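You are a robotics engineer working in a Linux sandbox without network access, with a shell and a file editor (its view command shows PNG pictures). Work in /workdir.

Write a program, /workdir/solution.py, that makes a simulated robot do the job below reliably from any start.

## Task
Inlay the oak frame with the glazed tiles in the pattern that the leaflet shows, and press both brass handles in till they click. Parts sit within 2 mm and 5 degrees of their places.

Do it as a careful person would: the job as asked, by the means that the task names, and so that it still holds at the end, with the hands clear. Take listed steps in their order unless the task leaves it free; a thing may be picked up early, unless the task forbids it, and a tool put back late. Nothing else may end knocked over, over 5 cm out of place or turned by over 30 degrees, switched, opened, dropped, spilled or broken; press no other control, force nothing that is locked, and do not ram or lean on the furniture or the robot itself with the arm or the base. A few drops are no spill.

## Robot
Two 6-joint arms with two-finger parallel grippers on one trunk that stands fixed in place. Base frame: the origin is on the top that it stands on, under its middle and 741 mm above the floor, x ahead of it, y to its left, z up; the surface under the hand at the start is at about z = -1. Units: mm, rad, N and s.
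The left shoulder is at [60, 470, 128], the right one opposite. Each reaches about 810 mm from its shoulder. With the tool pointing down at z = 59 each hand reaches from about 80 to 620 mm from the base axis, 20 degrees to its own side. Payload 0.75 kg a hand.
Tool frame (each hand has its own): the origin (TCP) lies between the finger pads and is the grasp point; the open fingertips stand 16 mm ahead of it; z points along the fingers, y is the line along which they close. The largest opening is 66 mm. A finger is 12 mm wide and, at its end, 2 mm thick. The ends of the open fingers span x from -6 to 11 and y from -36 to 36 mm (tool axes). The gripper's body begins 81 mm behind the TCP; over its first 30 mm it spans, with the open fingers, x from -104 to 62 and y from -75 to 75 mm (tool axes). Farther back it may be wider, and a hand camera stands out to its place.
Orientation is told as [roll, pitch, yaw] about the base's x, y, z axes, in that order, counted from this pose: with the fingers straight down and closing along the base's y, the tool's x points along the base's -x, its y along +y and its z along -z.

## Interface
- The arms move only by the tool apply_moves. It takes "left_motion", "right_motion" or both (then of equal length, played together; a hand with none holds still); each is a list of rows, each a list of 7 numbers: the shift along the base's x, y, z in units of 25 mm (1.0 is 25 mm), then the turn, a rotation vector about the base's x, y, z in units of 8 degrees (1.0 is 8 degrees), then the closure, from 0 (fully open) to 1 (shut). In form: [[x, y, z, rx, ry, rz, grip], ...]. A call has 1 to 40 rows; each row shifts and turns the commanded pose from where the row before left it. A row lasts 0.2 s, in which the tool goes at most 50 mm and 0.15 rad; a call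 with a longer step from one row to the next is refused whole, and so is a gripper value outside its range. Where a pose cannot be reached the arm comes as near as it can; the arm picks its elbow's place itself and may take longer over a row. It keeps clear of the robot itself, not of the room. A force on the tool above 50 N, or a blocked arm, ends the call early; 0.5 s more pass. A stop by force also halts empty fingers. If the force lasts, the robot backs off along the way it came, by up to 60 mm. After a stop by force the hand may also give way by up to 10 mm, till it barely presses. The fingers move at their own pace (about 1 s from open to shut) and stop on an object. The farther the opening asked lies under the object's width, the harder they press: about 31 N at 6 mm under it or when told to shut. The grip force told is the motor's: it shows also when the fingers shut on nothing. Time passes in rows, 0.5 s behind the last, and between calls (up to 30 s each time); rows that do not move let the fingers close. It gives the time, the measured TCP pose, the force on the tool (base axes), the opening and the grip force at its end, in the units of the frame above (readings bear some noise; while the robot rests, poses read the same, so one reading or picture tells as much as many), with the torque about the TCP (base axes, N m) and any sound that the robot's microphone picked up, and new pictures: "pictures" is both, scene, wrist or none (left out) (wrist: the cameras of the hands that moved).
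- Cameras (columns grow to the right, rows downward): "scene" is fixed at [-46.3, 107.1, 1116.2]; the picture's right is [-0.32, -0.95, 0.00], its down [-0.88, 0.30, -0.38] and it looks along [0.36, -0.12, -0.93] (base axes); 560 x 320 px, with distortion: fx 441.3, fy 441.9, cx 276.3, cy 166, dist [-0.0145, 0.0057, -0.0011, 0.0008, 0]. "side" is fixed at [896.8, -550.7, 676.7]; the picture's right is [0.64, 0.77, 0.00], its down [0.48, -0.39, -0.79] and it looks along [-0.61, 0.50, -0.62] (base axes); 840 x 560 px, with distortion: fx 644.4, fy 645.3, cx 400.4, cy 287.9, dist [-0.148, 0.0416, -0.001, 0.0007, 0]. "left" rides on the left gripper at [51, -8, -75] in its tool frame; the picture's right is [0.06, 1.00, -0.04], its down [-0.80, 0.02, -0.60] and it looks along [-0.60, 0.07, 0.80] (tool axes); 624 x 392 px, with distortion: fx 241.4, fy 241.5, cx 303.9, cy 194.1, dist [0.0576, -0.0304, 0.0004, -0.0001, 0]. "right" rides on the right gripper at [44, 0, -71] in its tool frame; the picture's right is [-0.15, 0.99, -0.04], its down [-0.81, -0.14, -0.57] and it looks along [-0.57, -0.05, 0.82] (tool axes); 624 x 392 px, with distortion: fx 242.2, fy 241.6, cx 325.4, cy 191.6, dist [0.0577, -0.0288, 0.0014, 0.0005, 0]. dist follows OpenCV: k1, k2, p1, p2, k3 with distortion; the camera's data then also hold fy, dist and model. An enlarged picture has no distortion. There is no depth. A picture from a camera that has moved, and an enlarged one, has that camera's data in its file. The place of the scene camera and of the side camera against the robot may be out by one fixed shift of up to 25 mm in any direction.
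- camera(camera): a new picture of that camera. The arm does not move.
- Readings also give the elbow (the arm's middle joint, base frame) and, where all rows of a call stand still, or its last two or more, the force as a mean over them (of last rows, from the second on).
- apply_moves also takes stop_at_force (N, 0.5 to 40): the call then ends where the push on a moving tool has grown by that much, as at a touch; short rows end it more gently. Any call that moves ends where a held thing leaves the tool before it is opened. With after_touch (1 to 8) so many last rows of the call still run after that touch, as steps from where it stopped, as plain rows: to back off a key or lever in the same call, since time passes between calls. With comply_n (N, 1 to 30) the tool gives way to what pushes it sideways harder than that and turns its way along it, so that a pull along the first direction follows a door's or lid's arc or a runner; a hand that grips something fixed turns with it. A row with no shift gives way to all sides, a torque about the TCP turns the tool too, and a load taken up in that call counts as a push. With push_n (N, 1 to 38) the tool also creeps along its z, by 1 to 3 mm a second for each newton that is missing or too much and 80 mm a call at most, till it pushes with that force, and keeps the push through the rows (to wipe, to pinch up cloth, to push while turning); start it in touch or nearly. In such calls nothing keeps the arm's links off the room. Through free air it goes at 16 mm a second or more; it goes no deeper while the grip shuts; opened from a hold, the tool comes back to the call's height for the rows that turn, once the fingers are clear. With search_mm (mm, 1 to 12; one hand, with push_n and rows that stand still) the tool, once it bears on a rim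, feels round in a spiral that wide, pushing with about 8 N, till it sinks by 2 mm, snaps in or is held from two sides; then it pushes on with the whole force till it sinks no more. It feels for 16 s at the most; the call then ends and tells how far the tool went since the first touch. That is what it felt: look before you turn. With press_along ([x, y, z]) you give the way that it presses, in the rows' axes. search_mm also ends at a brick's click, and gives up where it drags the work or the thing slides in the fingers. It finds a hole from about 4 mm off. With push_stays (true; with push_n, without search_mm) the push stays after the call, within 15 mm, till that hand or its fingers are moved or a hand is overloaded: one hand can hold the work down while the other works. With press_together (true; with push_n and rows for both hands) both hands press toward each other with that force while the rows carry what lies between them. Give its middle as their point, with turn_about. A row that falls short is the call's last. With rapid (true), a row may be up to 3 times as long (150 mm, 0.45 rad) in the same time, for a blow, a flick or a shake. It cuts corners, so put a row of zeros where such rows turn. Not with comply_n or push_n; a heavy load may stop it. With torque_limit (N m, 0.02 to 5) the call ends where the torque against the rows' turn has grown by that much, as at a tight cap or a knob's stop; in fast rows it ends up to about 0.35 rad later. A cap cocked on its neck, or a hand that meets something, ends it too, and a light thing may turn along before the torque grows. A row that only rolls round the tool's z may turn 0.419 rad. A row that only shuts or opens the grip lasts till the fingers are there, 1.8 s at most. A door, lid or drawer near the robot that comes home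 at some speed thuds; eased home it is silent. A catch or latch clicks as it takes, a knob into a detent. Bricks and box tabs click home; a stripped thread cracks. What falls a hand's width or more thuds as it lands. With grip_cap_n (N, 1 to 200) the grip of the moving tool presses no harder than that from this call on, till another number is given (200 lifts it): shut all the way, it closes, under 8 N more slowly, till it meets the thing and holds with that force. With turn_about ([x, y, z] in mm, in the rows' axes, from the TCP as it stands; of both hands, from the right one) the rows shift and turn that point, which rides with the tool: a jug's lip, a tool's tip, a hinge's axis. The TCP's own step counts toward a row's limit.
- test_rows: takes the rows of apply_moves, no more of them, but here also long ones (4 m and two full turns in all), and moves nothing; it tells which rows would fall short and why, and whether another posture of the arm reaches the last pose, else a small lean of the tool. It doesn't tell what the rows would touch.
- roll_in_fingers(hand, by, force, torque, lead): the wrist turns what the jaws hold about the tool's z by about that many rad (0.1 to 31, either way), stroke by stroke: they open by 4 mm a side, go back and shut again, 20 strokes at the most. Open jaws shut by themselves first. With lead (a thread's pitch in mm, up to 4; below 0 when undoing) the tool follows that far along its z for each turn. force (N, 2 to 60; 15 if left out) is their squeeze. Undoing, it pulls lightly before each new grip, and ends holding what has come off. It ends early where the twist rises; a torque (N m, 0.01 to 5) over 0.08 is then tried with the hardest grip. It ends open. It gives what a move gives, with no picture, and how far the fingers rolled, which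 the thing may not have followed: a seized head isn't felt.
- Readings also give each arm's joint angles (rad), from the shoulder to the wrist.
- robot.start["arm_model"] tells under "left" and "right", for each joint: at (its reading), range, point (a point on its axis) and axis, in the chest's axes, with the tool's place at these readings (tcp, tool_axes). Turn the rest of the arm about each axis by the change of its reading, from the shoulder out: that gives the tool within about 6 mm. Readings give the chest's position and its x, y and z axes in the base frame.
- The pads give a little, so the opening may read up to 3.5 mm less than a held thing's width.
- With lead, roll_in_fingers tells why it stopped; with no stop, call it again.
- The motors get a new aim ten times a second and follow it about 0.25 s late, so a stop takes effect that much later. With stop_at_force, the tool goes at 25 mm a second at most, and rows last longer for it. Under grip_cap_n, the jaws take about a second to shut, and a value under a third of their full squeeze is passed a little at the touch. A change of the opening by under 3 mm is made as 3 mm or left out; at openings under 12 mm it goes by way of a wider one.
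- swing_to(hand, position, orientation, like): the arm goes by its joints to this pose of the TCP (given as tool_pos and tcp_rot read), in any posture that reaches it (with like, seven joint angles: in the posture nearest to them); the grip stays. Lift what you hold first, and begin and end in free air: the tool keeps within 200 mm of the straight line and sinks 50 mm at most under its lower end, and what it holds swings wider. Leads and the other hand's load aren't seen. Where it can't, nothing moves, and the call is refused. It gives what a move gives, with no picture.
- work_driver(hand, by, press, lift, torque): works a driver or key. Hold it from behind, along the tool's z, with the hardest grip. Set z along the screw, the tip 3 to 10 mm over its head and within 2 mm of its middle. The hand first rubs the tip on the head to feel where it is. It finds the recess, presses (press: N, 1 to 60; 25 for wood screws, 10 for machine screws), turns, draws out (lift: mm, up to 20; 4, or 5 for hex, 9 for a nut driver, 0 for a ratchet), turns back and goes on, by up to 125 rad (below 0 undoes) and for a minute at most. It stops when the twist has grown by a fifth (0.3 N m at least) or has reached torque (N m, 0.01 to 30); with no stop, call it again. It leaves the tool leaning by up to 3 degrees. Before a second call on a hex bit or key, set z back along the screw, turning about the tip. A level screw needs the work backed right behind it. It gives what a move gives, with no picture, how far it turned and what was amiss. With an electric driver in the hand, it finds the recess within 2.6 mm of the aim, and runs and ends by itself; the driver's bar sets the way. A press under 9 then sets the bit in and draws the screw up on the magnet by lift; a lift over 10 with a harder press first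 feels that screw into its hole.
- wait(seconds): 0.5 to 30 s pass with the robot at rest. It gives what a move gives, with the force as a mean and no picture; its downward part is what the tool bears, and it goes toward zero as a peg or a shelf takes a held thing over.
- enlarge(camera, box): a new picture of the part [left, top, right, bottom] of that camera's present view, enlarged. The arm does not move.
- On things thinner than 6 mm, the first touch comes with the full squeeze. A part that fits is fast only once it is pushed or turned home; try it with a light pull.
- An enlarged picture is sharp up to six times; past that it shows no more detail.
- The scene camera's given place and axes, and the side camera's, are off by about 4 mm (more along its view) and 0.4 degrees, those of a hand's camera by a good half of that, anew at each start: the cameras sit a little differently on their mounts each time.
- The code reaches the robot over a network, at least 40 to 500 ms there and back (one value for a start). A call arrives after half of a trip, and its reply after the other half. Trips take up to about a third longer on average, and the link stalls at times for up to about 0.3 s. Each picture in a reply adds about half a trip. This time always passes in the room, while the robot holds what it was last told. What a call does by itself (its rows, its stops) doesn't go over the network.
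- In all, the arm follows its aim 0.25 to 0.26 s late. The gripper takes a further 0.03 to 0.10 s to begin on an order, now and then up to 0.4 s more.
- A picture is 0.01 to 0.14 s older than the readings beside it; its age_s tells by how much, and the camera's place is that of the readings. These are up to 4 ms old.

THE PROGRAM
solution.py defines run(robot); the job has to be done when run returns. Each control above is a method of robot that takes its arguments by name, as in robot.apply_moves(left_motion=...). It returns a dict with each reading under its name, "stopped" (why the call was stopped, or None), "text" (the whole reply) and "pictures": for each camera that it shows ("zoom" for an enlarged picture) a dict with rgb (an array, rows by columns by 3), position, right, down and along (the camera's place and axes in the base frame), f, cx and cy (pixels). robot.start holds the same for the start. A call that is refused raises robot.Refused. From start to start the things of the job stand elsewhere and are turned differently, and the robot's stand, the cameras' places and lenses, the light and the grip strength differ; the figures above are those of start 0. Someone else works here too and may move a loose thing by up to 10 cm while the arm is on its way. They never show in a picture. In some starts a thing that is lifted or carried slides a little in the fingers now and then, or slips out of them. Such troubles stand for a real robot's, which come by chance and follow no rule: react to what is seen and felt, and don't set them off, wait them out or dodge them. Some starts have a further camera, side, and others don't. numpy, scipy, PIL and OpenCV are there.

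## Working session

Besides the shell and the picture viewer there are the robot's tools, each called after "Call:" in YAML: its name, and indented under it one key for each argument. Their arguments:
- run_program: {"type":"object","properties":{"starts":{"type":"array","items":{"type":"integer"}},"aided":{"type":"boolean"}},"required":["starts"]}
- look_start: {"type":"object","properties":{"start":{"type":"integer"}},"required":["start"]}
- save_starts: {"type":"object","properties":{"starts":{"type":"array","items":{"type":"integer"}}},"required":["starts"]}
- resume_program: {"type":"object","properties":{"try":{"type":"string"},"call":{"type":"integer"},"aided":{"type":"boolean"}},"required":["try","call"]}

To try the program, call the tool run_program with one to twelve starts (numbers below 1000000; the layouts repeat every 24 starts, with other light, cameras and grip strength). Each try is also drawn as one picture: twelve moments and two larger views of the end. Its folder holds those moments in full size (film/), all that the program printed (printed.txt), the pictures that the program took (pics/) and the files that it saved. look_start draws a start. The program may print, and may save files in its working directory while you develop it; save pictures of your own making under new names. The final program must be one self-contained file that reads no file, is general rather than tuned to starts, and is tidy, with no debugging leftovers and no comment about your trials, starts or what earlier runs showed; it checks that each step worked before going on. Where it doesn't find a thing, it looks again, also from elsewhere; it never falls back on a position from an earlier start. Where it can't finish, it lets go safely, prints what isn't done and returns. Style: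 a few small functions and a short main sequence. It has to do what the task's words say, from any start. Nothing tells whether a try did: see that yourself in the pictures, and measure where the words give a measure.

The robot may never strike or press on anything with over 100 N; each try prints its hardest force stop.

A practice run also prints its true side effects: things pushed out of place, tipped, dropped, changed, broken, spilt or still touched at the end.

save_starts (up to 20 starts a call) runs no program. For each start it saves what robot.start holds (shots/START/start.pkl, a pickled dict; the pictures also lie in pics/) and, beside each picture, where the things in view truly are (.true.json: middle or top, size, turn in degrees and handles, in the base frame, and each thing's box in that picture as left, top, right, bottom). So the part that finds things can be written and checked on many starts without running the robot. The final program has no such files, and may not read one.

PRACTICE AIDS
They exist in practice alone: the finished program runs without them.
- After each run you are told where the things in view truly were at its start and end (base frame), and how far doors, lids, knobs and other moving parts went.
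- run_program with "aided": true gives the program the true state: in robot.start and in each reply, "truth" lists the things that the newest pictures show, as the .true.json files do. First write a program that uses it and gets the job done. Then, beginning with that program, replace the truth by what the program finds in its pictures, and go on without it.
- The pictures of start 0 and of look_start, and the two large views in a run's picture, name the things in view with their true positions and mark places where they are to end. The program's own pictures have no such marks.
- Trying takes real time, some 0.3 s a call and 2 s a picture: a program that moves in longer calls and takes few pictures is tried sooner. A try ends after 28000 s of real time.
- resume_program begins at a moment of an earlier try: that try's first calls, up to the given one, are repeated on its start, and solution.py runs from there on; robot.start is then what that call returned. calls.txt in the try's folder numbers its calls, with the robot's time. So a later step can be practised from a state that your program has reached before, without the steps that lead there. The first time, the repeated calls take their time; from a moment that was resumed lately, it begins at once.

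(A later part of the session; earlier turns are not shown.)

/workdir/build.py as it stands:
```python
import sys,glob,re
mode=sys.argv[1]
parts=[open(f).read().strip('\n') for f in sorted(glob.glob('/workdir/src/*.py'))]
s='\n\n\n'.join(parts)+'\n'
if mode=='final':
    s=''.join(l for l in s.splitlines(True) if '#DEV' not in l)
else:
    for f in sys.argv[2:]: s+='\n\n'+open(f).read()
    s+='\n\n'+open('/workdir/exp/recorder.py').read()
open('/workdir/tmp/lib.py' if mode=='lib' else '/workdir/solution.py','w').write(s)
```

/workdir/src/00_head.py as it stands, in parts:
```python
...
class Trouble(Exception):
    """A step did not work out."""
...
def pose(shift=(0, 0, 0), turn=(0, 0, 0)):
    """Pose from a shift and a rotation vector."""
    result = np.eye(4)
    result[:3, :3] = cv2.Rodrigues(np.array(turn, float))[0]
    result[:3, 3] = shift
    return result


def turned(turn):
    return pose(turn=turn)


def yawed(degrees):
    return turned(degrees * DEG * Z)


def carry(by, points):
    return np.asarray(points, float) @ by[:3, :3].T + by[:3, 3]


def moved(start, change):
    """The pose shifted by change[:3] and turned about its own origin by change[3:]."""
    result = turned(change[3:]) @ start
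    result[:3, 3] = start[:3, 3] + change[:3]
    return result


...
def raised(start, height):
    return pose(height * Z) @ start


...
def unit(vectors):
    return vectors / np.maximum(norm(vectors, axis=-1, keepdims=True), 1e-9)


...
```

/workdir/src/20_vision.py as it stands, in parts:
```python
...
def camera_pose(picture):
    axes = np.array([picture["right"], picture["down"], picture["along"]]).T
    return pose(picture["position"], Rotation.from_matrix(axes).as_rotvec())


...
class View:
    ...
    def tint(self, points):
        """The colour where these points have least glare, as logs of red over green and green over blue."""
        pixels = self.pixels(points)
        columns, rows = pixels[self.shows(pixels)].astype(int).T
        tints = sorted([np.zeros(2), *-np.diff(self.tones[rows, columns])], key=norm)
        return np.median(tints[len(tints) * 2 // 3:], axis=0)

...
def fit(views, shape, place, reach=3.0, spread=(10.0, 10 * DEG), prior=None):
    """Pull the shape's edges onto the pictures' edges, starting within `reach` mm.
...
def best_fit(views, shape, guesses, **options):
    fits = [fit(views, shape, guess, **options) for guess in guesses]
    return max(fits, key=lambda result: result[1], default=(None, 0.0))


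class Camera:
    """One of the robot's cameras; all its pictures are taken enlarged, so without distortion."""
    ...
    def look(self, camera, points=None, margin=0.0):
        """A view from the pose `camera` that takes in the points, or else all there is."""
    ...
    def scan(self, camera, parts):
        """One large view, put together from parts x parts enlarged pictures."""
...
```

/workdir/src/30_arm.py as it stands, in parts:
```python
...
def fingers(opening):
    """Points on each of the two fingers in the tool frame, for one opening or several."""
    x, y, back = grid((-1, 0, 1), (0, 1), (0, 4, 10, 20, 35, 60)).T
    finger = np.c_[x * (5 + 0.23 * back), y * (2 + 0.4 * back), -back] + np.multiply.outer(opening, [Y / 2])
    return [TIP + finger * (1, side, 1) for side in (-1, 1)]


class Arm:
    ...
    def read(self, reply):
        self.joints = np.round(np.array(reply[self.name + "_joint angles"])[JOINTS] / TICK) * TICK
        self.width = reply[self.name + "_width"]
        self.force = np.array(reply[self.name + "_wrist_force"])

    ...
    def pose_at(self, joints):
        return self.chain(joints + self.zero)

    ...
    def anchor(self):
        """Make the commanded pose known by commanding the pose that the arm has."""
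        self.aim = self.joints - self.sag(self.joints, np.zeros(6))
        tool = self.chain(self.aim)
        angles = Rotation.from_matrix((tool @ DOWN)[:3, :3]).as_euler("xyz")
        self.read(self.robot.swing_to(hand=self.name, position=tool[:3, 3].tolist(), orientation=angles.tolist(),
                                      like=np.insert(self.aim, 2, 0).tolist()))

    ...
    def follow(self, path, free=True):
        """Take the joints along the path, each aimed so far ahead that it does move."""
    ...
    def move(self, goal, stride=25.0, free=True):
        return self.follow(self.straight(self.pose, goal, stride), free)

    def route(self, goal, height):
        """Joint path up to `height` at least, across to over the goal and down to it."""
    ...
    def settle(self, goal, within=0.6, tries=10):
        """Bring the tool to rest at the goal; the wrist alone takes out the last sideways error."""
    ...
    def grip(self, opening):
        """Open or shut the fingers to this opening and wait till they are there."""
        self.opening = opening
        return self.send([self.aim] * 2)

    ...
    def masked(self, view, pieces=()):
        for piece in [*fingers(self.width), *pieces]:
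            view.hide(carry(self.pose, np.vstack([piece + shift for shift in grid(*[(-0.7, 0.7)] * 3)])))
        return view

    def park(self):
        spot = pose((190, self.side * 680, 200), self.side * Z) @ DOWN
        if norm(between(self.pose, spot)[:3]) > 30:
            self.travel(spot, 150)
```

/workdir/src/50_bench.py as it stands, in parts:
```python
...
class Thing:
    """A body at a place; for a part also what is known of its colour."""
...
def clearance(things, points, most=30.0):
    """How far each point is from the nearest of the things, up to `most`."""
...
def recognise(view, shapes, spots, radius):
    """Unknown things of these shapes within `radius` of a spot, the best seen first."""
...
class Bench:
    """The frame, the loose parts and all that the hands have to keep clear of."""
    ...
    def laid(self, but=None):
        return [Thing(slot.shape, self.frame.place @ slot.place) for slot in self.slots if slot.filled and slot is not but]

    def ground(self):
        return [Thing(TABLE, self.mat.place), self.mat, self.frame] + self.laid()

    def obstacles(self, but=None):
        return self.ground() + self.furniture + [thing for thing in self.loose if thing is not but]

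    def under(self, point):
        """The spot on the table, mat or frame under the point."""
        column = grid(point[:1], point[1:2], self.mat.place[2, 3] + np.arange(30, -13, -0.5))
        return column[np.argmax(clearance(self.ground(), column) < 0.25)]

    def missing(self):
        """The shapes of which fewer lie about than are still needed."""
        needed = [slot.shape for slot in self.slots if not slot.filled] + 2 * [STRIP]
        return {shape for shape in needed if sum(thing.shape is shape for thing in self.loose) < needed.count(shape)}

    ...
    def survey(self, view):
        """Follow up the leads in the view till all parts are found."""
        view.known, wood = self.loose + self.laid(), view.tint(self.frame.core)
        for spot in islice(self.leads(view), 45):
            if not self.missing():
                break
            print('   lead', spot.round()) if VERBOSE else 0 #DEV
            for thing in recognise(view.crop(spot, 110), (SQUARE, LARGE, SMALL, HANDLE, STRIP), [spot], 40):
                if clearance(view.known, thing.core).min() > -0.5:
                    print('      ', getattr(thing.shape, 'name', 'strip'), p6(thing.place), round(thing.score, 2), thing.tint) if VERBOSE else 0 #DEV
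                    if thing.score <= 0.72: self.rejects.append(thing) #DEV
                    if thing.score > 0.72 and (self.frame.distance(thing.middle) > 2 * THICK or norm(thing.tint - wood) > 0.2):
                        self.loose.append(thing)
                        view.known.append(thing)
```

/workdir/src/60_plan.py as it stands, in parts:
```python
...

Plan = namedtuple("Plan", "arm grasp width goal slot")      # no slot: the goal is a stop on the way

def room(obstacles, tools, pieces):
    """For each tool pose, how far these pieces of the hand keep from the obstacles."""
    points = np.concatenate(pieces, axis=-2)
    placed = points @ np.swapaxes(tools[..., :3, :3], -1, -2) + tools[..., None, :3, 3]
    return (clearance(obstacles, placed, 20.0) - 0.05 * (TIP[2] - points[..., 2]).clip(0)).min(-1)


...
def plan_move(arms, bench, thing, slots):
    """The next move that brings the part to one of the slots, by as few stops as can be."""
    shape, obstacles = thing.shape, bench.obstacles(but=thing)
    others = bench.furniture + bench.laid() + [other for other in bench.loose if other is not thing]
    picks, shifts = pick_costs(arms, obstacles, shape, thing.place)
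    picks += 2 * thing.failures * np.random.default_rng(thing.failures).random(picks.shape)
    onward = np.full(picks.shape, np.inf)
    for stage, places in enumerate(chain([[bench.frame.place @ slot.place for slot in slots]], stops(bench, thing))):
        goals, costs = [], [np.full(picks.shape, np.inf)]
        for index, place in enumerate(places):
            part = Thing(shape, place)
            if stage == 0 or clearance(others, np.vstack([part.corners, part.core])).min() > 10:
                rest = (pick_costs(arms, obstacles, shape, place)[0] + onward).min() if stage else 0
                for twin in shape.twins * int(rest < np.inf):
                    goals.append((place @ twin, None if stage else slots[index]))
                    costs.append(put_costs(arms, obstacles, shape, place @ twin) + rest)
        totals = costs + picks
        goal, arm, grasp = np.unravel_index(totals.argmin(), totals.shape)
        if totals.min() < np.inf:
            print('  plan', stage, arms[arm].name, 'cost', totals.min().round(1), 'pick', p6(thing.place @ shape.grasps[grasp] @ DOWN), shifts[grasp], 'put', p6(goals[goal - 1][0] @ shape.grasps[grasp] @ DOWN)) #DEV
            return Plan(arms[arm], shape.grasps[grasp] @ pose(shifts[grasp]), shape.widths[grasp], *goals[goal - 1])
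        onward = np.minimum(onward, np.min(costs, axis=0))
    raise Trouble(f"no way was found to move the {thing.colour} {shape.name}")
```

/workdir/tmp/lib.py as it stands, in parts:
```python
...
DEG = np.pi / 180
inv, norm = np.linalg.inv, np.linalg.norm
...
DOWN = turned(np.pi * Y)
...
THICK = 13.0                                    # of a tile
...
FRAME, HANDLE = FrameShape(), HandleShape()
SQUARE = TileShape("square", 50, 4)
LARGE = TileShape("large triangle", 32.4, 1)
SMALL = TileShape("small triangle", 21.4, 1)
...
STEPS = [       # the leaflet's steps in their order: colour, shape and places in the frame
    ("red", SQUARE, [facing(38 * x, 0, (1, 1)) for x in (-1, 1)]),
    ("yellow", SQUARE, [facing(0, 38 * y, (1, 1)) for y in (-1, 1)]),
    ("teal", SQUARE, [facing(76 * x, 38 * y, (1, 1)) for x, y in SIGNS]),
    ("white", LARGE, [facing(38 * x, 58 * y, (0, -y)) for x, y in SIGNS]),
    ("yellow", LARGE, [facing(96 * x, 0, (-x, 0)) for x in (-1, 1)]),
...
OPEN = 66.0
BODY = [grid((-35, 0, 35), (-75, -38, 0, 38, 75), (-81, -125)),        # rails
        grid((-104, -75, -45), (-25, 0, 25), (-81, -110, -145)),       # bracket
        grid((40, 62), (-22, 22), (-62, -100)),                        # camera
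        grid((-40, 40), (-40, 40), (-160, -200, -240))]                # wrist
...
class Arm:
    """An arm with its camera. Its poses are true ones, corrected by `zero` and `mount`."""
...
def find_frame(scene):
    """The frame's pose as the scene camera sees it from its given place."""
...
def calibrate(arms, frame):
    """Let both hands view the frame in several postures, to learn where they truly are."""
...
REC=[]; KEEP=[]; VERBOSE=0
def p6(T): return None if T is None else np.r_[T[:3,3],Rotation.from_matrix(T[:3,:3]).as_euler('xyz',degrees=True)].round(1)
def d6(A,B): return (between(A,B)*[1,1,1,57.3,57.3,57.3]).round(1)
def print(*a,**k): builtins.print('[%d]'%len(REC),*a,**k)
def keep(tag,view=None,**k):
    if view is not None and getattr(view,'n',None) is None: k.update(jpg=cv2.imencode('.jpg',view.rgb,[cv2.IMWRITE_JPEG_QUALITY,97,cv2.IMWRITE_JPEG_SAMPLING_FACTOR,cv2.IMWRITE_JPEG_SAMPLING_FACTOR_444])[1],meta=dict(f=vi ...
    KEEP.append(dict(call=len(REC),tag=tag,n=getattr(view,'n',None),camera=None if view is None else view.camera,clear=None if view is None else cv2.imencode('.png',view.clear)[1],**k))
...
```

```bash
cd /workdir && python3 - <<'E'
p='src/50_bench.py'; s=open(p).read()
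s=s.replace('''    def missing(self):''','''    def grounded(self, shape, place, view):
        """The place put right along the line of sight, so that the body rests on the ground."""
        tilt = np.cross(place[:3, 2], Z)
        if norm(tilt) < 5 * DEG:
            place = moved(place, np.r_[0, 0, 0, tilt])
        shifts = np.outer(np.arange(16, -9, -0.25), unit((view.camera - place)[:3, 3]))
        touching = clearance(self.ground(), carry(place, shape.corners) + shifts[:, None]).min(1) < 0.1
        return pose(shifts[touching.argmax()] * touching.any()) @ place

    def missing(self):''')
s=s.replace('''[spot], 40):
''','''[spot], 40):
                thing.place = self.grounded(thing.shape, thing.place, view)
''')
open(p,'w').write(s)
E
cat > src/70_job.py <<'E'
# ---------------------------------------------------------------- moving the parts

def misfit(shape, place, goal):
    """How far the body's points are from where they would be at the goal: sideways and in height."""
    gaps = carry(place, shape.corners) - carry(goal, shape.corners)
    return norm(gaps[:, :2], axis=1).max(), abs(gaps[:, 2]).max()


class Worker:
    """Both arms and the scene camera at the bench."""

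    def __init__(self, robot):
        self.arms, self.scene = [Arm(robot, "left"), Arm(robot, "right")], Camera(robot, "scene")
        for arm in self.arms:
            arm.anchor()
            arm.park()
        seen = find_frame(self.scene)
        frame = calibrate(self.arms, seen)
        self.scene_pose = frame @ inv(seen) @ camera_pose(self.scene.whole)
        view = self.scene.scan(self.scene_pose, 4)
        keep('cal', frame=frame, seen=seen, arms={a.name: (a.zero, a.mount) for a in self.arms}); keep('scan', view); print('frame', p6(frame)) #DEV
        self.bench = Bench(frame, view)
        self.bench.survey(view)

    def other(self, arm):
        return self.arms[arm is self.arms[0]]

    def go(self, arm, goal, load=()):
        """Travel to the goal as low as the way is clear; `load` holds points of a carried part."""
        pieces = [*fingers(max(arm.width, arm.opening)), *BODY, *load]
        for height, gap in ((62, 8), (80, 8), (100, 6), (130, 3), (170, 0), (220, -5)):
            height += self.bench.mat.place[2, 3]
            path = arm.route(goal, height)
            tools = np.array([arm.pose_at(joints) for ends in zip([arm.joints, *path], path) for joints in np.linspace(*ends, 3)])
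            if room(self.bench.obstacles(), tools[tools[:, 2, 3] > height - 2], pieces).min() > gap:
                return arm.follow(path, not load)
        raise Trouble(f"the {arm.name} hand has no clear way")

    def watch(self, arm, point):
        """Bring the hand's camera to look at the point from the arm's own side."""
        self.go(arm, pose(point + (0, 215 * arm.side, 155)) @ yawed(-90 * arm.side) @ turned(-45 * DEG * Y) @ DOWN)

    def stand_by(self, arm):
        arm.opening = OPEN
        if arm.side * arm.pose[1, 3] < 400 or arm.pose[2, 3] < 150:
            self.watch(arm, np.array([320, 200 * arm.side, 20]))

    def inspect(self, arm, thing):
        """Look at the part from close by; gives its pose as this hand sees it."""
        view = arm.look([thing.middle], 65)
        guesses = [thing.place] + [found.place for found in recognise(view, [thing.shape], [self.bench.under(thing.middle)], 20)[:3]]
        place, found = best_fit([view], thing.shape, guesses, reach=4)
        keep('inspect', view, shape=thing.shape.name, place=place, prior=thing.place, found=found); print('  inspect', round(found, 2), p6(place), (carry(place, thing.shape.middle) - thing.middle).round(1), view.tint(carry(place, thing.shape.core))) #DEV
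        if found < 0.55:
            self.bench.loose.remove(thing)
            raise Trouble(f"a {thing.shape.name} is not where it was seen")
        thing.tint = max(thing.tint * thing.seen_close, view.tint(carry(place, thing.shape.core)), key=norm)
        thing.place, thing.seen_close = self.bench.grounded(thing.shape, place, view), True
        return moved(thing.place, np.r_[carry(place, thing.shape.middle) - thing.middle, 0, 0, 0])

    def approach(self, thing, slots):
        """Bring a hand over the part; gives the plan and the part's pose, or None if its colour is wrong."""
        looker = seen = None
        for _ in range(5):
            plan = plan_move(self.arms, self.bench, thing, slots)
            over = thing.place @ plan.grasp @ pose(-55 * Z)
            if plan.arm is looker and abs(looker.path([over])[0] - looker.joints).max() < 0.4:
                return plan, seen
            looker, plan.arm.opening = plan.arm, OPEN
            self.stand_by(self.other(looker))
            self.go(looker, over)
            seen = self.inspect(looker, thing)
            if thing.colour != slots[0].colour:
                return None
        raise Trouble(f"no grasp of the {thing.shape.name} stands a closer look")

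    def look_again(self, arm, shape, place):
        view = arm.look(carry(place, shape.corners), 10)
        prior = place #DEV
        place, found = fit([view], shape, place, 4, (2, 2 * DEG))
        keep('again', view, shape=shape.name, place=place, prior=prior, found=found); print('  again', round(found, 2), d6(inv(arm.pose) @ prior, inv(arm.pose) @ place)) #DEV
        if found < 0.4:
            raise Trouble(f"the {shape.name} was lost from sight")
        return place

    def pick(self, thing, plan, seen):
        """Grip the part and lift it; gives its pose in the tool frame."""
        arm = plan.arm
        arm.opening = plan.width + 10
        arm.move(seen @ plan.grasp @ pose(-15 * Z), 14)
        seen = self.look_again(arm, thing.shape, seen)
        tool = seen @ plan.grasp
        arm.settle(tool @ pose(-13 * Z), 1.5, 3)
        arm.move(tool, 5, False)
        arm.settle(tool, 0.7, 4)
        held, miss = inv(arm.pose) @ seen, (inv(tool) @ arm.pose)[:3, 3]
        if norm(miss) > 3:
            raise Trouble(f"the fingers did not get round the {thing.shape.name}")
        arm.grip(max(0, plan.width - 9))
        print('  gripped', miss, arm.width, plan.width, arm.force) #DEV
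        if not -4 < arm.width - plan.width < 2.5:
            arm.grip(min(OPEN, max(arm.width, plan.width) + 8))
            raise Trouble(f"the {thing.shape.name} was not gripped well")
        self.bench.loose.remove(thing)
        arm.move(raised(arm.pose, 30), 10, False)
        held[1, 3] -= (held @ plan.grasp)[1, 3] - plan.aside
        return inv(arm.pose) @ self.look_again(arm, thing.shape, arm.pose @ held)

    def frame_views(self, arm, part):
        """Views from both hands of the frame and the part, their cameras put right by the frame."""
        bench, watcher = self.bench, self.other(arm)
        views = [arm.look(), arm.masked(watcher.look(bench.frame.corners, 15), BODY)]
        for view in views:
            view.blockers = bench.laid() + [part]
            place, found = fit([view], FRAME, bench.frame.place, 4, (1.5, 0.4 * DEG))
            keep('frameview', view, frame=place, part=part.place, shape=part.shape.name, filled=[s.filled for s in bench.slots]); self.note += ' F%.2f %s' % (found, d6(bench.frame.place, place)) #DEV
            view.camera = bench.frame.place @ inv(place) @ view.camera
            view.blockers = bench.laid() + [bench.frame]
        if found < 0.4:
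            raise Trouble("the frame is not where it was")
        return views

    def measure(self, arm, shape, guess):
        """The pose of a part at the frame, as both hands see it."""
        self.note = '' #DEV
        place, found = fit(self.frame_views(arm, Thing(shape, guess)), shape, guess, 3, (3, 4 * DEG))
        keep('measure', place=place); print('    measure', round(found, 2), d6(guess, place), self.note) #DEV
        if found < 0.35:
            raise Trouble(f"the {shape.name} was lost from sight")
        return place

    def align(self, arm, shape, held, goal, within):
        """Steer the held part to the goal by sight; gives its pose in the tool frame."""
        for _ in range(6):
            arm.settle(goal @ inv(held), within / 2)
            place = self.measure(arm, shape, arm.pose @ held)
            held = inv(arm.pose) @ place
            aside, height = misfit(shape, place, goal)
            print('   align', round(aside, 2), round(height, 2), d6(goal, place)) #DEV
            if aside < within and height < 1.3 + within:
                return held
            within += 0.1
        raise Trouble(f"the {shape.name} could not be lined up")

    def lowest(self, plan, held, goal):
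        """The goal raised so far that the opening fingers touch nothing."""
        heights = np.arange(3, 14, 0.5)
        tools = np.array([raised(goal, height) @ inv(held) for height in heights])
        return raised(goal, heights[np.minimum(room(self.bench.obstacles(), tools, fingers(plan.width + 6)), 1.2).argmax()])

    def let_go(self, plan):
        plan.arm.grip(plan.width + 6)
        plan.arm.move(plan.arm.pose @ pose(-28 * Z), 10, False)

    def lay_tile(self, shape, plan, held):
        arm, goal = plan.arm, plan.goal @ pose({SQUARE: 0, LARGE: 0.6, SMALL: -0.5}[shape] * Y)
        self.go(arm, raised(goal, THICK + 6) @ inv(held), [carry(held, shape.corners)])
        self.watch(self.other(arm), goal[:3, 3])
        held = self.align(arm, shape, held, raised(goal, THICK + 5), 2.0)
        goal = self.lowest(plan, held, goal)
        arm.move(goal @ inv(held), 4, False)
        self.align(arm, shape, held, goal, 0.8)
        self.let_go(plan)
        place = self.measure(arm, shape, plan.goal)
        print('  LAID', plan.slot, np.round(misfit(shape, place, plan.goal), 2), d6(plan.goal, place)) #DEV
        plan.slot.filled = True

    def set_down(self, thing, plan, held):
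        arm, goal = plan.arm, self.lowest(plan, held, plan.goal)
        self.go(arm, raised(goal, 6) @ inv(held), [carry(held, thing.shape.corners)])
        arm.settle(goal @ inv(held), 1.0, 4)
        self.let_go(plan)
        thing.place = plan.goal
        self.bench.loose.append(thing)

    def advance(self, slots):
        """Make one move toward filling one of these slots."""
        colour, shape = slots[0].colour, slots[0].shape
        things = [thing for thing in self.bench.loose if thing.shape is shape and (thing.colour == colour or not thing.seen_close)]
        if not things:
            raise Trouble(f"no {colour} {shape.name} was found")
        thing = min(things, key=lambda thing: (thing.colour != colour, thing.colour != "white", thing.failures, -thing.score))
        print('NEXT', colour, shape.name, p6(thing.place), thing.tint, 't=', REC[-1][2].get('t')) #DEV
        thing.failures += 1
        approach = self.approach(thing, slots)
        if approach:
            plan, seen = approach
            held = self.pick(thing, plan, seen)
            if plan.slot is None:
                self.set_down(thing, plan, held)
            else:
                self.lay_tile(shape, plan, held)
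        thing.failures -= 1

    def recover(self):
        for arm in self.arms:
            arm.grip(min(OPEN, arm.width + 8))
            arm.park()
        view = self.scene.scan(self.scene_pose, 4)
        keep('scan', view) #DEV
        self.bench.loose = [thing for thing in self.bench.loose if fit([view], thing.shape, thing.place, 4)[1] > 0.5]
        self.bench.survey(view)


def run(robot):
    worker = Worker(robot)
    for colour, shape, _ in STEPS[:-1]:
        for _ in range(10):
            slots = [slot for slot in worker.bench.slots if not slot.filled and (slot.colour, slot.shape) == (colour, shape)]
            if not slots:
                break
            try:
                worker.advance(slots)
            except Trouble as trouble:
                print('TROUBLE', trouble) #DEV
                worker.recover()
    for arm in worker.arms:
        arm.park()
    keep('scan', worker.scene.look(worker.scene_pose, worker.bench.frame.corners, 20)) #DEV
E
python3 - <<'E'
p='/workdir/src/60_plan.py'; s=open(p).read()
s=s.replace('"arm grasp width goal slot")  ','"arm grasp aside width goal slot")').replace("pose(shifts[grasp]), shape.widths","pose(shifts[grasp]), shifts[grasp, 1], shape.widths").replace("2 * thing.failures *","2 * max(0, thing.failures - 1) *")
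open(p,'w').write(s)
E
cat > exp/e_short.py <<'E'
STEPS[:]=[(c,s,p[:2] if c!='teal' else p[:1]) for c,s,p in STEPS]
E
OMP_NUM_THREADS=1 python3 exp/t_survey.py 012_start{24,30,34,35} | cut -c1-300; OMP_NUM_THREADS=1 python3 exp/t_plan.py 012_start{30,34} 2>&1 | tr -s ' '; python3 build.py dev exp/e_short.py
```

```text
t24 27 19s 22 [] bha91/96 bha94/95 wla96 wla95 wla95 wla98 wla77/87 yla95/13 rsm98 rsm87 rsm97 rsm95 rsq88 rsq92 tsq97 tsq95 wsq94 wsq98 ysq96 ysq95 st94 st94 | REJ 
t34 26 19s 24 [] bha78/87 bha77 wla96 wla95 wla96 wla94/25 yla94 yla84 yla78 rsm98 rsm97 rsm92 rsm94 rsq95 rsq86/14 rsq79/16 tsq98 tsq92 tsq94 tsq91 wsq99 wsq99 st88 st97 | REJ rsm68/30 rsq68/36 wla65 yla67/9 yla69 yla69/9
t30 25 19s 23 [] bha95/98 bha84/95 wla94 wla95 wla95/9 wla93 yla77 yla95 rsm91/90 rsm83 rsm91 rsm95 rsq98 rsq95 tsq94 tsq93 tsq95/19 tsq88 wsq96 ysq90/12 st75/14 st88 st91 | REJ rsm63 rsm65 wla71/19
t35 26 19s 23 [] bha92/95 bha79/45 bha77/96 wla94 wla95 wla96 wla95 yla87/8 yla96 rsm88 rsm98 rsm97 rsm94/9 rsq96 tsq96 tsq88/13 tsq95 tsq97 wsq94 wsq98 ysq90 st97 st90 | REJ rsm65/8 wla70 wsq63/88
012_start30 [327.4 3.1 20. 0. 0. 90.3]
 red small 2 right cost 13.8 pick [ 195. -169.5 26.9 1. 9.2 -66.4] [0. 0. 0.] put [ 284.3 -207.3 34.3 -42. -0. 45. ] 2.9s
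 red small 0 right cost 7.7 pick [ 298.1 -228.4 30.8 35.5 25.3 5.8] [0. 3. 0.] put [395.3 -99.4 42.8 0. -8. 45.3] 0.0s
 brass handl 1 left cost 31.1 pick [464.5 136.5 25.4 0.5 0.2 52.3] [ 0. 3. -1.75] put [401.1 163.6 29.9 0. -46. -89.7] 3.7s
 brass handl 0 left cost 12.6 pick [370.5 147.5 40.6 -12. -0. 0.3] [ 0. 0. -1.75] put [330.5 143.1 60.2 -64. 0. 0.3] 0.6s
 brass handl 1 right cost 25.0 pick [ 496.9 -129.7 22.6 0. 0. 94.1] [ 0. 0. -3.5] put [ 372.1 -145.4 38.1 44. -0. 0.3] 1.9s
 brass handl 0 right cost 12.7 pick [ 372.1 -141.6 40.4 12. 0. 0.3] [ 0. 0. -1.75] put [ 332.1 -137.3 59.5 64. 0. 0.3] 0.5s
012_start34 [294.3 -36.6 12.4 0. 0. 95. ]
 teal squar 0 left cost 6.1 pick [221.8 402.1 23.5 -0. 16. -8. ] [0. 0. 0.] put [ 257.3 -110.2 33.2 0. 16. 140. ] 0.0s
 white large 0 left cost 7.0 pick [123.9 303.1 17.4 16.7 3. 160.8] [0. 0. 0.] put [355. -69. 35.4 0. -16. -85. ] 0.0s
 no way was found to move the yellow large triangle [ 241.3 -472.4 2.8 0. -0. -155.3] 2.9s
 brass handl 1 right cost 25.4 pick [419.9 -75.3 19.3 1.5 5.2 6.9] [0. 0. 0.] put [ 313.4 -191.6 24. 0. -30. 95. ] 4.4s
 brass handl 0 right cost 12.7 pick [ 350.7 -177.1 32.8 12. -0. 5. ] [ 0. 0. -1.75] put [ 310.5 -176. 51.9 64. 0. 5. ] 0.6s
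 brass handl 0 left cost 3.8 pick [446.3 26.7 47.2 0. -8. -34.5] [0. 0. 0.] put [284.5 95.7 57.2 0. -8. 5. ] 0.3s
```

Call:
run_program:
  starts: [24,31,35]
  aided: true

```text
start 24: the program ran to its end; ended at 810 s after 940 calls; force stops 0; side effects: none; picture: runs/013_start24/film.png
truly, at the start (base frame, mm): red square tile middle [490.0, -364.0, 17.0], turned -142.0 degrees; red square tile middle [261.0, 276.0, 17.0], turned -76.0 degrees; yellow square tile middle [521.0, 436.0, 17.0], turned -16.0 degrees; yellow square tile middle [274.0, 429.0, 17.0], turned 138.0 degrees; teal square tile middle [219.0, -390.0, 17.0], turned 144.0 degrees; teal square tile middle [354.0, -154.0, 17.0], turned 78.0 degrees; teal square tile middle [324.0, -320.0, 17.0], turned 164.0 degrees; teal square tile middle [376.0, 334.0, 17.0], turned -32.0 degrees; white large triangle tile middle [339.0, -253.0, 17.0], turned 167.0 degrees; white large triangle tile middle [349.0, 485.0, 17.0], turned -16.0 degrees; white large triangle tile middle [340.0, 271.0, 17.0], turned 165.0 degrees; white large triangle tile middle [196.0, 412.0, 5.0], turned 89.0 degrees; yellow large triangle tile middle [423.0, -448.0, 8.0], turned 124.0 degrees; yellow large triangle tile middle [342.0, -380.0, 17.0], turned -44.0 degrees; red small triangle tile middle [418.0, -147.0, 17.0], turned 117.0 degrees; red small triangle tile middle [478.0, 390.0, 17.0], turned 17.0 degrees
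truly, at the end (base frame, mm): red square tile middle [316.0, 1.0, 27.0], turned -136.0 degrees; red square tile middle [291.0, 185.0, 36.0], turned -61.0 degrees; yellow square tile middle [521.0, 436.0, 17.0], turned -16.0 degrees; yellow square tile middle [281.0, 40.0, 27.0], turned 134.0 degrees; teal square tile middle [353.0, -38.0, 27.0], turned 133.0 degrees; teal square tile middle [354.0, -154.0, 17.0], turned 78.0 degrees; teal square tile middle [324.0, -320.0, 17.0], turned 164.0 degrees; teal square tile middle [376.0, 334.0, 17.0], turned -32.0 degrees; white large triangle tile middle [259.0, 2.0, 27.0], turned -92.0 degrees; white large triangle tile middle [349.0, 485.0, 17.0], turned -16.0 degrees; white large triangle tile middle [374.0, -1.0, 27.0], turned 88.0 degrees; white large triangle tile middle [196.0, 412.0, 5.0], turned 89.0 degrees; yellow large triangle tile middle [321.0, 135.0, 27.0], turned 178.0 degrees; yellow large triangle tile middle [314.0, -58.0, 27.0], turned -1.0 degrees; red small triangle tile middle [374.0, -62.0, 31.0], turned 85.0 degrees; red small triangle tile middle [478.0, 390.0, 17.0], turned 17.0 degrees

start 31: the program ran to its end; ended at 1551 s after 1245 calls; force stops 0; side effects: none; picture: runs/013_start31/film.png
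truly, at the start (base frame, mm): red square tile middle [416.0, -416.0, 16.0], turned 34.0 degrees; red square tile middle [426.0, -560.0, 4.0], turned -175.0 degrees; yellow square tile middle [248.0, -381.0, 16.0], turned 33.0 degrees; yellow square tile middle [354.0, 282.0, 16.0], turned 96.0 degrees; teal square tile middle [286.0, 367.0, 16.0], turned -92.0 degrees; teal square tile middle [151.0, 282.0, 12.0], turned -50.0 degrees; teal square tile middle [235.0, 152.0, 16.0], turned -167.0 degrees; teal square tile middle [386.0, -242.0, 16.0], turned 91.0 degrees; white large triangle tile middle [522.0, -331.0, 16.0], turned -143.0 degrees; white large triangle tile middle [474.0, 262.0, 16.0], turned -138.0 degrees; white large triangle tile middle [319.0, -366.0, 16.0], turned -77.0 degrees; white large triangle tile middle [229.0, 237.0, 16.0], turned 79.0 degrees; yellow large triangle tile middle [558.0, -393.0, 4.0], turned 25.0 degrees; yellow large triangle tile middle [491.0, -70.0, 16.0], turned 66.0 degrees; red small triangle tile middle [468.0, -248.0, 16.0], turned -165.0 degrees; red small triangle tile middle [455.0, 339.0, 16.0], turned -57.0 degrees
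truly, at the end (base frame, mm): red square tile middle [308.0, -92.0, 26.0], turned 50.0 degrees; red square tile middle [400.0, -476.0, 16.0], turned 160.0 degrees; yellow square tile middle [266.0, -57.0, 26.0], turned 50.0 degrees; yellow square tile middle [342.0, -51.0, 26.0], turned 139.0 degrees; teal square tile middle [286.0, 367.0, 16.0], turned -92.0 degrees; teal square tile middle [149.0, 282.0, 12.0], turned -50.0 degrees; teal square tile middle [235.0, 152.0, 16.0], turned -167.0 degrees; teal square tile middle [348.0, -126.0, 26.0], turned 50.0 degrees; white large triangle tile middle [522.0, -331.0, 16.0], turned -143.0 degrees; white large triangle tile middle [474.0, 262.0, 16.0], turned -138.0 degrees; white large triangle tile middle [249.0, -98.0, 26.0], turned -85.0 degrees; white large triangle tile middle [365.0, -87.0, 26.0], turned 95.0 degrees; yellow large triangle tile middle [312.0, -150.0, 26.0], turned 5.0 degrees; yellow large triangle tile middle [296.0, 41.0, 26.0], turned -175.0 degrees; red small triangle tile middle [261.0, -162.0, 39.0], turned 3.0 degrees; red small triangle tile middle [256.0, -160.0, 52.0], turned 5.0 degrees

start 35: the program ran to its end; ended at 805 s after 935 calls; force stops 0; side effects: tile piece is still touched; picture: runs/013_start35/film.png
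truly, at the start (base frame, mm): red square tile middle [386.0, -433.0, 3.0], turned -157.0 degrees; red square tile middle [393.0, -261.0, 15.0], turned -83.0 degrees; yellow square tile middle [281.0, 372.0, 15.0], turned 55.0 degrees; yellow square tile middle [339.0, -150.0, 15.0], turned 112.0 degrees; teal square tile middle [191.0, -270.0, 9.0], turned -19.0 degrees; teal square tile middle [499.0, 390.0, 15.0], turned -143.0 degrees; teal square tile middle [248.0, 300.0, 15.0], turned 78.0 degrees; teal square tile middle [403.0, 367.0, 15.0], turned 167.0 degrees; white large triangle tile middle [490.0, -422.0, 3.0], turned -174.0 degrees; white large triangle tile middle [332.0, 430.0, 15.0], turned -84.0 degrees; white large triangle tile middle [258.0, -371.0, 15.0], turned 54.0 degrees; white large triangle tile middle [199.0, 421.0, 15.0], turned 75.0 degrees; yellow large triangle tile middle [539.0, -286.0, 3.0], turned 140.0 degrees; yellow large triangle tile middle [355.0, 264.0, 15.0], turned -97.0 degrees; red small triangle tile middle [467.0, -118.0, 15.0], turned -139.0 degrees; red small triangle tile middle [466.0, 444.0, 15.0], turned -178.0 degrees
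truly, at the end (base frame, mm): red square tile middle [319.0, 34.0, 25.0], turned -134.0 degrees; red square tile middle [317.0, 111.0, 25.0], turned 137.0 degrees; yellow square tile middle [356.0, 73.0, 25.0], turned 47.0 degrees; yellow square tile middle [280.0, 71.0, 25.0], turned 46.0 degrees; teal square tile middle [190.0, -270.0, 9.0], turned -19.0 degrees; teal square tile middle [499.0, 390.0, 15.0], turned -143.0 degrees; teal square tile middle [359.0, -2.0, 24.0], turned 46.0 degrees; teal square tile middle [403.0, 367.0, 15.0], turned 167.0 degrees; white large triangle tile middle [378.0, 36.0, 25.0], turned 91.0 degrees; white large triangle tile middle [332.0, 430.0, 15.0], turned -84.0 degrees; white large triangle tile middle [261.0, 34.0, 25.0], turned -88.0 degrees; white large triangle tile middle [199.0, 421.0, 15.0], turned 75.0 degrees; yellow large triangle tile middle [321.0, -23.0, 25.0], turned 2.0 degrees; yellow large triangle tile middle [317.0, 169.0, 25.0], turned -178.0 degrees; red small triangle tile middle [263.0, -26.0, 25.0], turned 2.0 degrees; red small triangle tile middle [379.0, -22.0, 38.0], turned 92.0 degrees
```

```bash
cd /workdir
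cat > lg.sh <<'E'
#!/bin/bash
# usage: lg.sh run [grep pattern]
grep -E "${2:-.}" /workdir/runs/$1*/printed.txt | tr -s ' ' | sed 's/\[ /[/g; s/ \]/]/g' | grep -v '^ *$'
E
chmod +x lg.sh; ./lg.sh 013_start24 | sed -n '30,100p' | cut -c1-200; ls runs/013_start24
```

```text
[42] rms [0.87 0.63 1.1 0.68 0.81 0.52] [14.51 9.15 2.04 0.01]
[44] right 70 180 True [-0.8 -0.73 -0.7 -0. 0. -0.]
[44] rms [0.91 0.66 1.06 0.69 0.83 0.57] [14.78 9.41 1.67 0.01]
[62] frame [320.2 37.1 19.4 0. 0. 88.2]
[62] NEXT red square [494.9 -365. 9.8 0. 0. 38.1] [0.83 0.16] t= None
[62] plan 0 right cost 3.2 pick [498.2 -362.9 32.3 0. 0. 38.1] [0. 0. 0.] put [322.2 1.5 41.9 0. -0. 43.2]
[64] inspect 0.99 [493.8 -364.6 9.3 -0.1 -0.8 38.2] [-1.2 0.3 -0.6] [1.14 0.33]
[64] plan 0 right cost 2.2 pick [497. -362.6 32.2 -0. -0. 38.2] [0. 0. 0.] put [322.2 1.5 41.9 0. -0. 43.2]
[66] again 0.96 [1.1 1. 0.1 -0.1 0.1 -0.2]
[70] gripped [0.11 0.08 0.54] 49.5 50.0 [2. 0.3 -0.5]
[72] again 0.98 [-0.4 -0.8 0.6 0.1 -0.3 0.2]
[79] measure 0.91 [-0.8 0.3 -0.2 -0.1 1.3 0.6] F0.83 [0.3 -0.1 0.7 -0. 0.1 -0.] F0.88 [-1.4 1.1 -0.3 0.2 0. 0.1]
[79] align 1.4 1.76 [-0.9 0.5 0.7 -0.1 1.7 0.6]
[92] measure 0.75 [1.2 0.9 -0.1 -1.9 -2.9 -0.] F0.77 [-0.4 -0.8 -0.2 -0.2 0.1 0.] F0.88 [-1.5 1. -0.3 0.2 0. 0.2]
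[92] align 0.52 2.58 [0.2 -0.4 -0.8 -2. -2.7 -0.]
[104] measure 0.79 [-0. -1. -0.1 0.8 1. 0.2] F0.79 [-0.5 0. 0.3 -0. 0.1 0.] F0.88 [-1.5 1. -0.4 0.2 0.1 0.1]
[104] align 1.43 1.35 [0.3 -0.8 0.6 1.2 1.1 0.4]
[108] measure 0.88 [-0.8 0.6 0.4 0.4 0.4 0.2] F0.78 [0.3 -0.6 -0. -0.1 0. -0.] F0.89 [-1.5 1. -0.3 0.2 0.1 0.1]
[108] align 1.04 0.65 [-0.8 0.6 0.3 0.6 0.3 0.1]
[114] measure 0.88 [0.5 -0.3 0.4 -0. -0. 0.] F0.78 [-0.4 -0.4 -0.1 -0.1 0.1 -0.] F0.89 [-1.6 1. -0.4 0.2 0.1 0.1]
[114] align 0.14 0.34 [-0.1 0. -0.1 0.4 0.3 0.1]
[118] measure 0.79 [-0.4 -0.1 -0.3 -0.7 -0.1 0.1] F0.90 [-0.7 -0.5 -1.1 -0.2 0.2 0.1] F0.88 [-1.6 1. -0.4 0.2 0. 0.1]
[118] LAID red square at [-38. 0.] [0.54 0.68] [-0.4 -0.1 -0.3 -0.7 -0.1 0.1]
[118] NEXT red square [261.8 275.4 9.7 -0. 0. 14.3] [1.03 0.28] t= None
[118] plan 0 left cost 2.9 pick [262.4 271.6 32.2 -0. -0. -75.7] [0. 0. 0.] put [318.3 72.7 41.9 0. -0. -136.8]
[121] inspect 0.96 [262.9 274.8 9.7 -0.7 -0.1 14.8] [1. -0.6 0.] [1.09 0.35]
[121] plan 0 left cost 2.1 pick [263.5 270.9 32.2 0. -0. -75.2] [0. 0. 0.] put [323.8 72. 41.9 0. -0. -46.8]
[123] again 0.91 [0.5 -0.4 0.7 -0.1 0.1 -0.1]
[129] gripped [0.14 0.46 -0.71] 49.6 50.0 [-0.5 -1.5 0.2]
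[131] again 0.98 [-0.6 -0.1 -0.1 0.1 -0.2 0.]
[133] TROUBLE the left arm was stopped: stopped in row 8 (left hand): the held thing left the tool; the commanded pose is now the measured one
[154] NEXT red square [223.6 -391.9 9.9 -0. 0. 53.8] [-0.01 0.] t= None
[154] plan 0 right cost 5.5 pick [227.4 -387.4 31.7 -0. 8. 53.8] [0. 0. 0.] put [316.8 71.3 41.2 -0. 8. -136.8]
[156] inspect 0.94 [221.1 -391.9 9.3 1.5 2.6 54.3] [-2.2 0.2 -0.5] [-0.45 0.22]
[156] NEXT red square [328.8 -321.1 9.8 0. 0. 73.8] [-0.08 0.09] t= None
[156] plan 0 right cost 4.9 pick [330.8 -315.5 31.6 0. 8. 73.8] [0. 0. 0.] put [316.8 71.3 41.2 -0. 8. -136.8]
[158] inspect 0.81 [327. -320.5 8. 1.4 1.4 73.5] [-1.6 0.7 -1.8] [-0.32 0.18]
[158] NEXT red square [275.7 426.6 9.8 0. 0. 48.7] [0.38 1.11] t= None
[158] plan 0 left cost 3.1 pick [278.3 423.7 32.3 -0. 0. -41.3] [0. 0. 0.] put [323.8 72. 41.9 0. -0. -46.8]
[161] inspect 0.99 [275. 428. 10.4 -0.3 0.8 48.7] [-0.7 1.5 0.6] [0.41 1.36]
[161] NEXT red square [376.7 332.4 9.8 0. 0. 57.5] [-0.48 0.14] t= None
[161] plan 0 left cost 2.3 pick [379.8 330. 32.3 -0. 0. -32.5] [0. 0. 0.] put [323.8 72. 41.9 0. -0. -46.8]
[163] inspect 0.84 [376.6 333.9 9.3 -0.2 0.4 57.9] [-0.1 1.5 -0.5] [-0.5 0.16]
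[163] NEXT red square [357.7 -155.2 9.8 0. 0. 77.8] [-0.37 0.12] t= None
[163] plan 0 right cost 5.3 pick [359.4 -149.5 31.6 0. 8. 77.8] [0. 0. 0.] put [316.8 71.3 41.2 -0. 8. -136.8]
[166] inspect 0.99 [357.5 -155.7 9. -0.5 1.9 77.6] [-0.2 -0.3 -0.8] [-0.44 0.15]
[166] TROUBLE no red square was found
[187] TROUBLE no red square was found
[206] TROUBLE no red square was found
[225] NEXT yellow square [275.1 427.9 9.7 -0. 0. 48.7] [0.41 1.36] t= None
[225] plan 0 left cost 3.1 pick [277.8 425. 32.2 -0. -0. -41.3] [0. 0. 0.] put [284.6 35.2 41.9 0. -0. -46.8]
[227] inspect 0.99 [274.8 428.3 10.5 -0.2 1. 48.7] [-0.2 0.5 0.8] [0.41 1.34]
[227] plan 0 left cost 2.3 pick [277.7 425.3 32.3 -0. -0. -41.3] [0. 0. 0.] put [284.6 35.2 41.9 0. -0. -46.8]
[229] again 0.96 [-0.5 -0.1 0.7 0.8 -0.5 0.2]
[232] gripped [0.4 0.23 0.21] 49.5 50.0 [0.8 0.1 3.6]
[234] again 0.98 [0.4 -0.2 -0.1 0. 0.2 -0.2]
[243] measure 0.88 [0.4 -0.6 0.9 1.5 -0.8 0.3] F0.84 [-0.1 1. -0.3 0.1 -0. 0.] F0.90 [-0.1 -0.9 -1.6 -0.1 0. -0.2]
[243] align 1.03 2.28 [0.6 -0.5 1.3 1.6 -1.2 0.2]
[250] measure 0.69 [0. 0.3 0.3 0. -0.3 0.3] F0.77 [-0.2 0.6 -0.9 0. 0. 0.] F0.90 [-0.1 -0.9 -1.6 -0.1 -0. -0.2]
[250] align 0.82 0.37 [-0.1 0.7 -0.1 0.3 -0.5 0.3]
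[258] measure 0.73 [-0.1 0.2 0.1 0. 0.2 0.1] F0.76 [-0.1 0.4 -0.9 -0. -0. -0.] F0.89 [-0.1 -0.9 -1.6 -0.1 -0. -0.2]
[258] align 0.41 0.21 [-0.2 0.1 -0. 0.1 -0.3 -0.3]
[262] measure 0.97 [-0.1 -0.1 -0.2 0.5 -0.2 -0.9] F0.91 [0.3 0.6 -0.4 0.1 -0. -0.] F0.89 [-0.1 -1. -1.6 -0.1 -0. -0.2]
[262] LAID yellow square at [0. 38.] [0.8 0.55] [-0.1 -0.1 -0.2 0.5 -0.2 -0.9]
[262] TROUBLE no yellow square was found
[283] TROUBLE no yellow square was found
[302] TROUBLE no yellow square was found
[321] TROUBLE no yellow square was found
[340] TROUBLE no yellow square was found
[359] TROUBLE no yellow square was found
[378] TROUBLE no yellow square was found
calls.txt
film
film.png
pics
printed.txt
rec.pkl
solution.py
```

```bash
cd /workdir && for s in 24 31 35; do echo == $s; ./lg.sh 013_start$s 'TROUBLE|LAID|real|Error' | cut -c1-160; done
```

```text
== 24
[118] LAID red square at [-38. 0.] [0.54 0.68] [-0.4 -0.1 -0.3 -0.7 -0.1 0.1]
[133] TROUBLE the left arm was stopped: stopped in row 8 (left hand): the held thing left the tool; the commanded pose is now the measured one
[166] TROUBLE no red square was found
[187] TROUBLE no red square was found
[206] TROUBLE no red square was found
[262] LAID yellow square at [0. 38.] [0.8 0.55] [-0.1 -0.1 -0.2 0.5 -0.2 -0.9]
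[262] TROUBLE no yellow square was found
[283] TROUBLE no yellow square was found
[302] TROUBLE no yellow square was found
[321] TROUBLE no yellow square was found
[340] TROUBLE no yellow square was found
[359] TROUBLE no yellow square was found
[378] TROUBLE no yellow square was found
[397] TROUBLE no yellow square was found
[416] TROUBLE no yellow square was found
[515] LAID teal square at [-76. -38.] [1. 0.63] [-0.1 -0.7 0. -1. -0.2 -0.6]
[562] LAID white large triangle at [-38. -58.] [0.48 0.64] [-0.3 0.2 -0.1 0.9 -0.2 0.2]
[629] LAID white large triangle at [-38. 58.] [0.54 0.68] [0.2 -0.4 -0. -1. -0.1 -0.4]
[695] LAID yellow large triangle at [-96. 0.] [0.57 0.74] [-0.2 -0.3 -0.2 -1. -1.1 0.4]
[755] LAID yellow large triangle at [96. 0.] [0.55 0.87] [0.2 0.3 -0.3 2. 0.8 -0.3]
[810] LAID red small triangle at [-104. 66.] [1.1 0.31] [0.4 1. 0.1 0.4 0.5 0.2]
[837] TROUBLE the fingers did not get round the small triangle
[937] LAID red small triangle at [-104. -66.] [1.8 5.32] [-0.3 -0.7 2.4 -6.7 5. -1.5]
[940] real 905 cpu 78
== 31
[75] TROUBLE the right arm was stopped: stopped in row 9 (right hand): the held thing left the tool; the commanded pose is now the measured one
[97] TROUBLE a square is not where it was seen
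[151] LAID red square at [-38. 0.] [0.54 0.23] [0. 0.5 0.1 0. -0.3 0.1]
[161] TROUBLE no red square was found
[182] TROUBLE no red square was found
[201] TROUBLE no red square was found
[261] LAID yellow square at [0. 38.] [0.57 0.37] [-0.1 -0.2 -0.2 -0.1 -0.2 -0.5]
[274] TROUBLE the fingers did not get round the square
[327] LAID yellow square at [0. -38.] [0.86 0.95] [-0.4 0.7 0.2 1.3 0.1 0.2]
[383] LAID teal square at [-76. -38.] [0.88 0.4] [-0.3 -0.7 -0.1 -0.5 0.1 0.3]
[416] LAID white large triangle at [-38. 58.] [1.43 0.84] [-1. -0.9 -0. -1.3 0.4 0.1]
[487] LAID white large triangle at [-38. -58.] [0.75 0.77] [-0.4 0.3 0.1 0.6 -1.2 0.]
[560] LAID yellow large triangle at [-96. 0.] [0.8 0.47] [-0.5 0.2 0.3 -0.4 -0.2 0.7]
[570] TROUBLE out of the right arm's reach
[661] LAID yellow large triangle at [96. 0.] [1.13 0.44] [0.2 -1. -0.1 -0.5 0.2 -0.1]
[751] TROUBLE the small triangle could not be lined up
[895] TROUBLE the small triangle could not be lined up
[1006] TROUBLE the small triangle could not be lined up
[1085] LAID red small triangle at [-104. -66.] [0.51 0.17] [-0.1 -0.3 -0.1 0. -0.3 -0.6]
[1098] TROUBLE the fingers did not get round the small triangle
[1131] TROUBLE the fingers did not get round the small triangle
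[1161] TROUBLE the fingers did not get round the small triangle
[1193] TROUBLE the fingers did not get round the small triangle
[1224] TROUBLE the fingers did not get round the small triangle
[1245] real 1755 cpu 92
== 35
[94] LAID red square at [-38. 0.] [1.06 0.77] [-0.9 -0.1 -0.2 -1. 0.2 -0.2]
[130] LAID red square at [38. 0.] [0.68 0.72] [-0.4 -0.5 -0.2 -0.9 0. 0.1]
[191] LAID yellow square at [0. 38.] [0.9 0.93] [-0.5 0.4 0.4 -0.9 -0.1 0.2]
[223] LAID yellow square at [0. -38.] [0.84 0.77] [0.1 -0.5 0. 1.2 0.1 -0.2]
[252] LAID teal square at [-76. -38.] [1.15 0.77] [-0.3 0.6 0.1 1.1 -0.2 -0.7]
[306] LAID white large triangle at [-38. 58.] [1.4 2.43] [-0.9 0.5 0.8 -2.4 0.8 0.6]
[360] LAID white large triangle at [-38. -58.] [1.08 1.65] [0.6 0.3 0.5 -2. -0.2 -0.7]
[382] TROUBLE the right arm was stopped: stopped in row 1 (right hand): the held thing left the tool; the commanded pose is now the measured one
[509] LAID yellow large triangle at [96. 0.] [1.64 1.08] [1.2 0.7 -0.3 2.6 -0.2 0.7]
[512] TROUBLE the left arm was stopped: stopped in row 15 (left hand): the arm was blocked (arm near the robot's body); the commanded pose is now the measured o
[535] TROUBLE no yellow large triangle was found
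[555] TROUBLE no yellow large triangle was found
[574] TROUBLE no yellow large triangle was found
[593] TROUBLE no yellow large triangle was found
[612] TROUBLE no yellow large triangle was found
[631] TROUBLE no yellow large triangle was found
[698] LAID red small triangle at [-104. 66.] [0.99 0.97] [0. -1. -0.1 -3.1 3. 0.]
[775] TROUBLE the small triangle could not be lined up
[808] TROUBLE the fingers did not get round the small triangle
[934] TROUBLE the small triangle could not be lined up
[935] real 895 cpu 72
```

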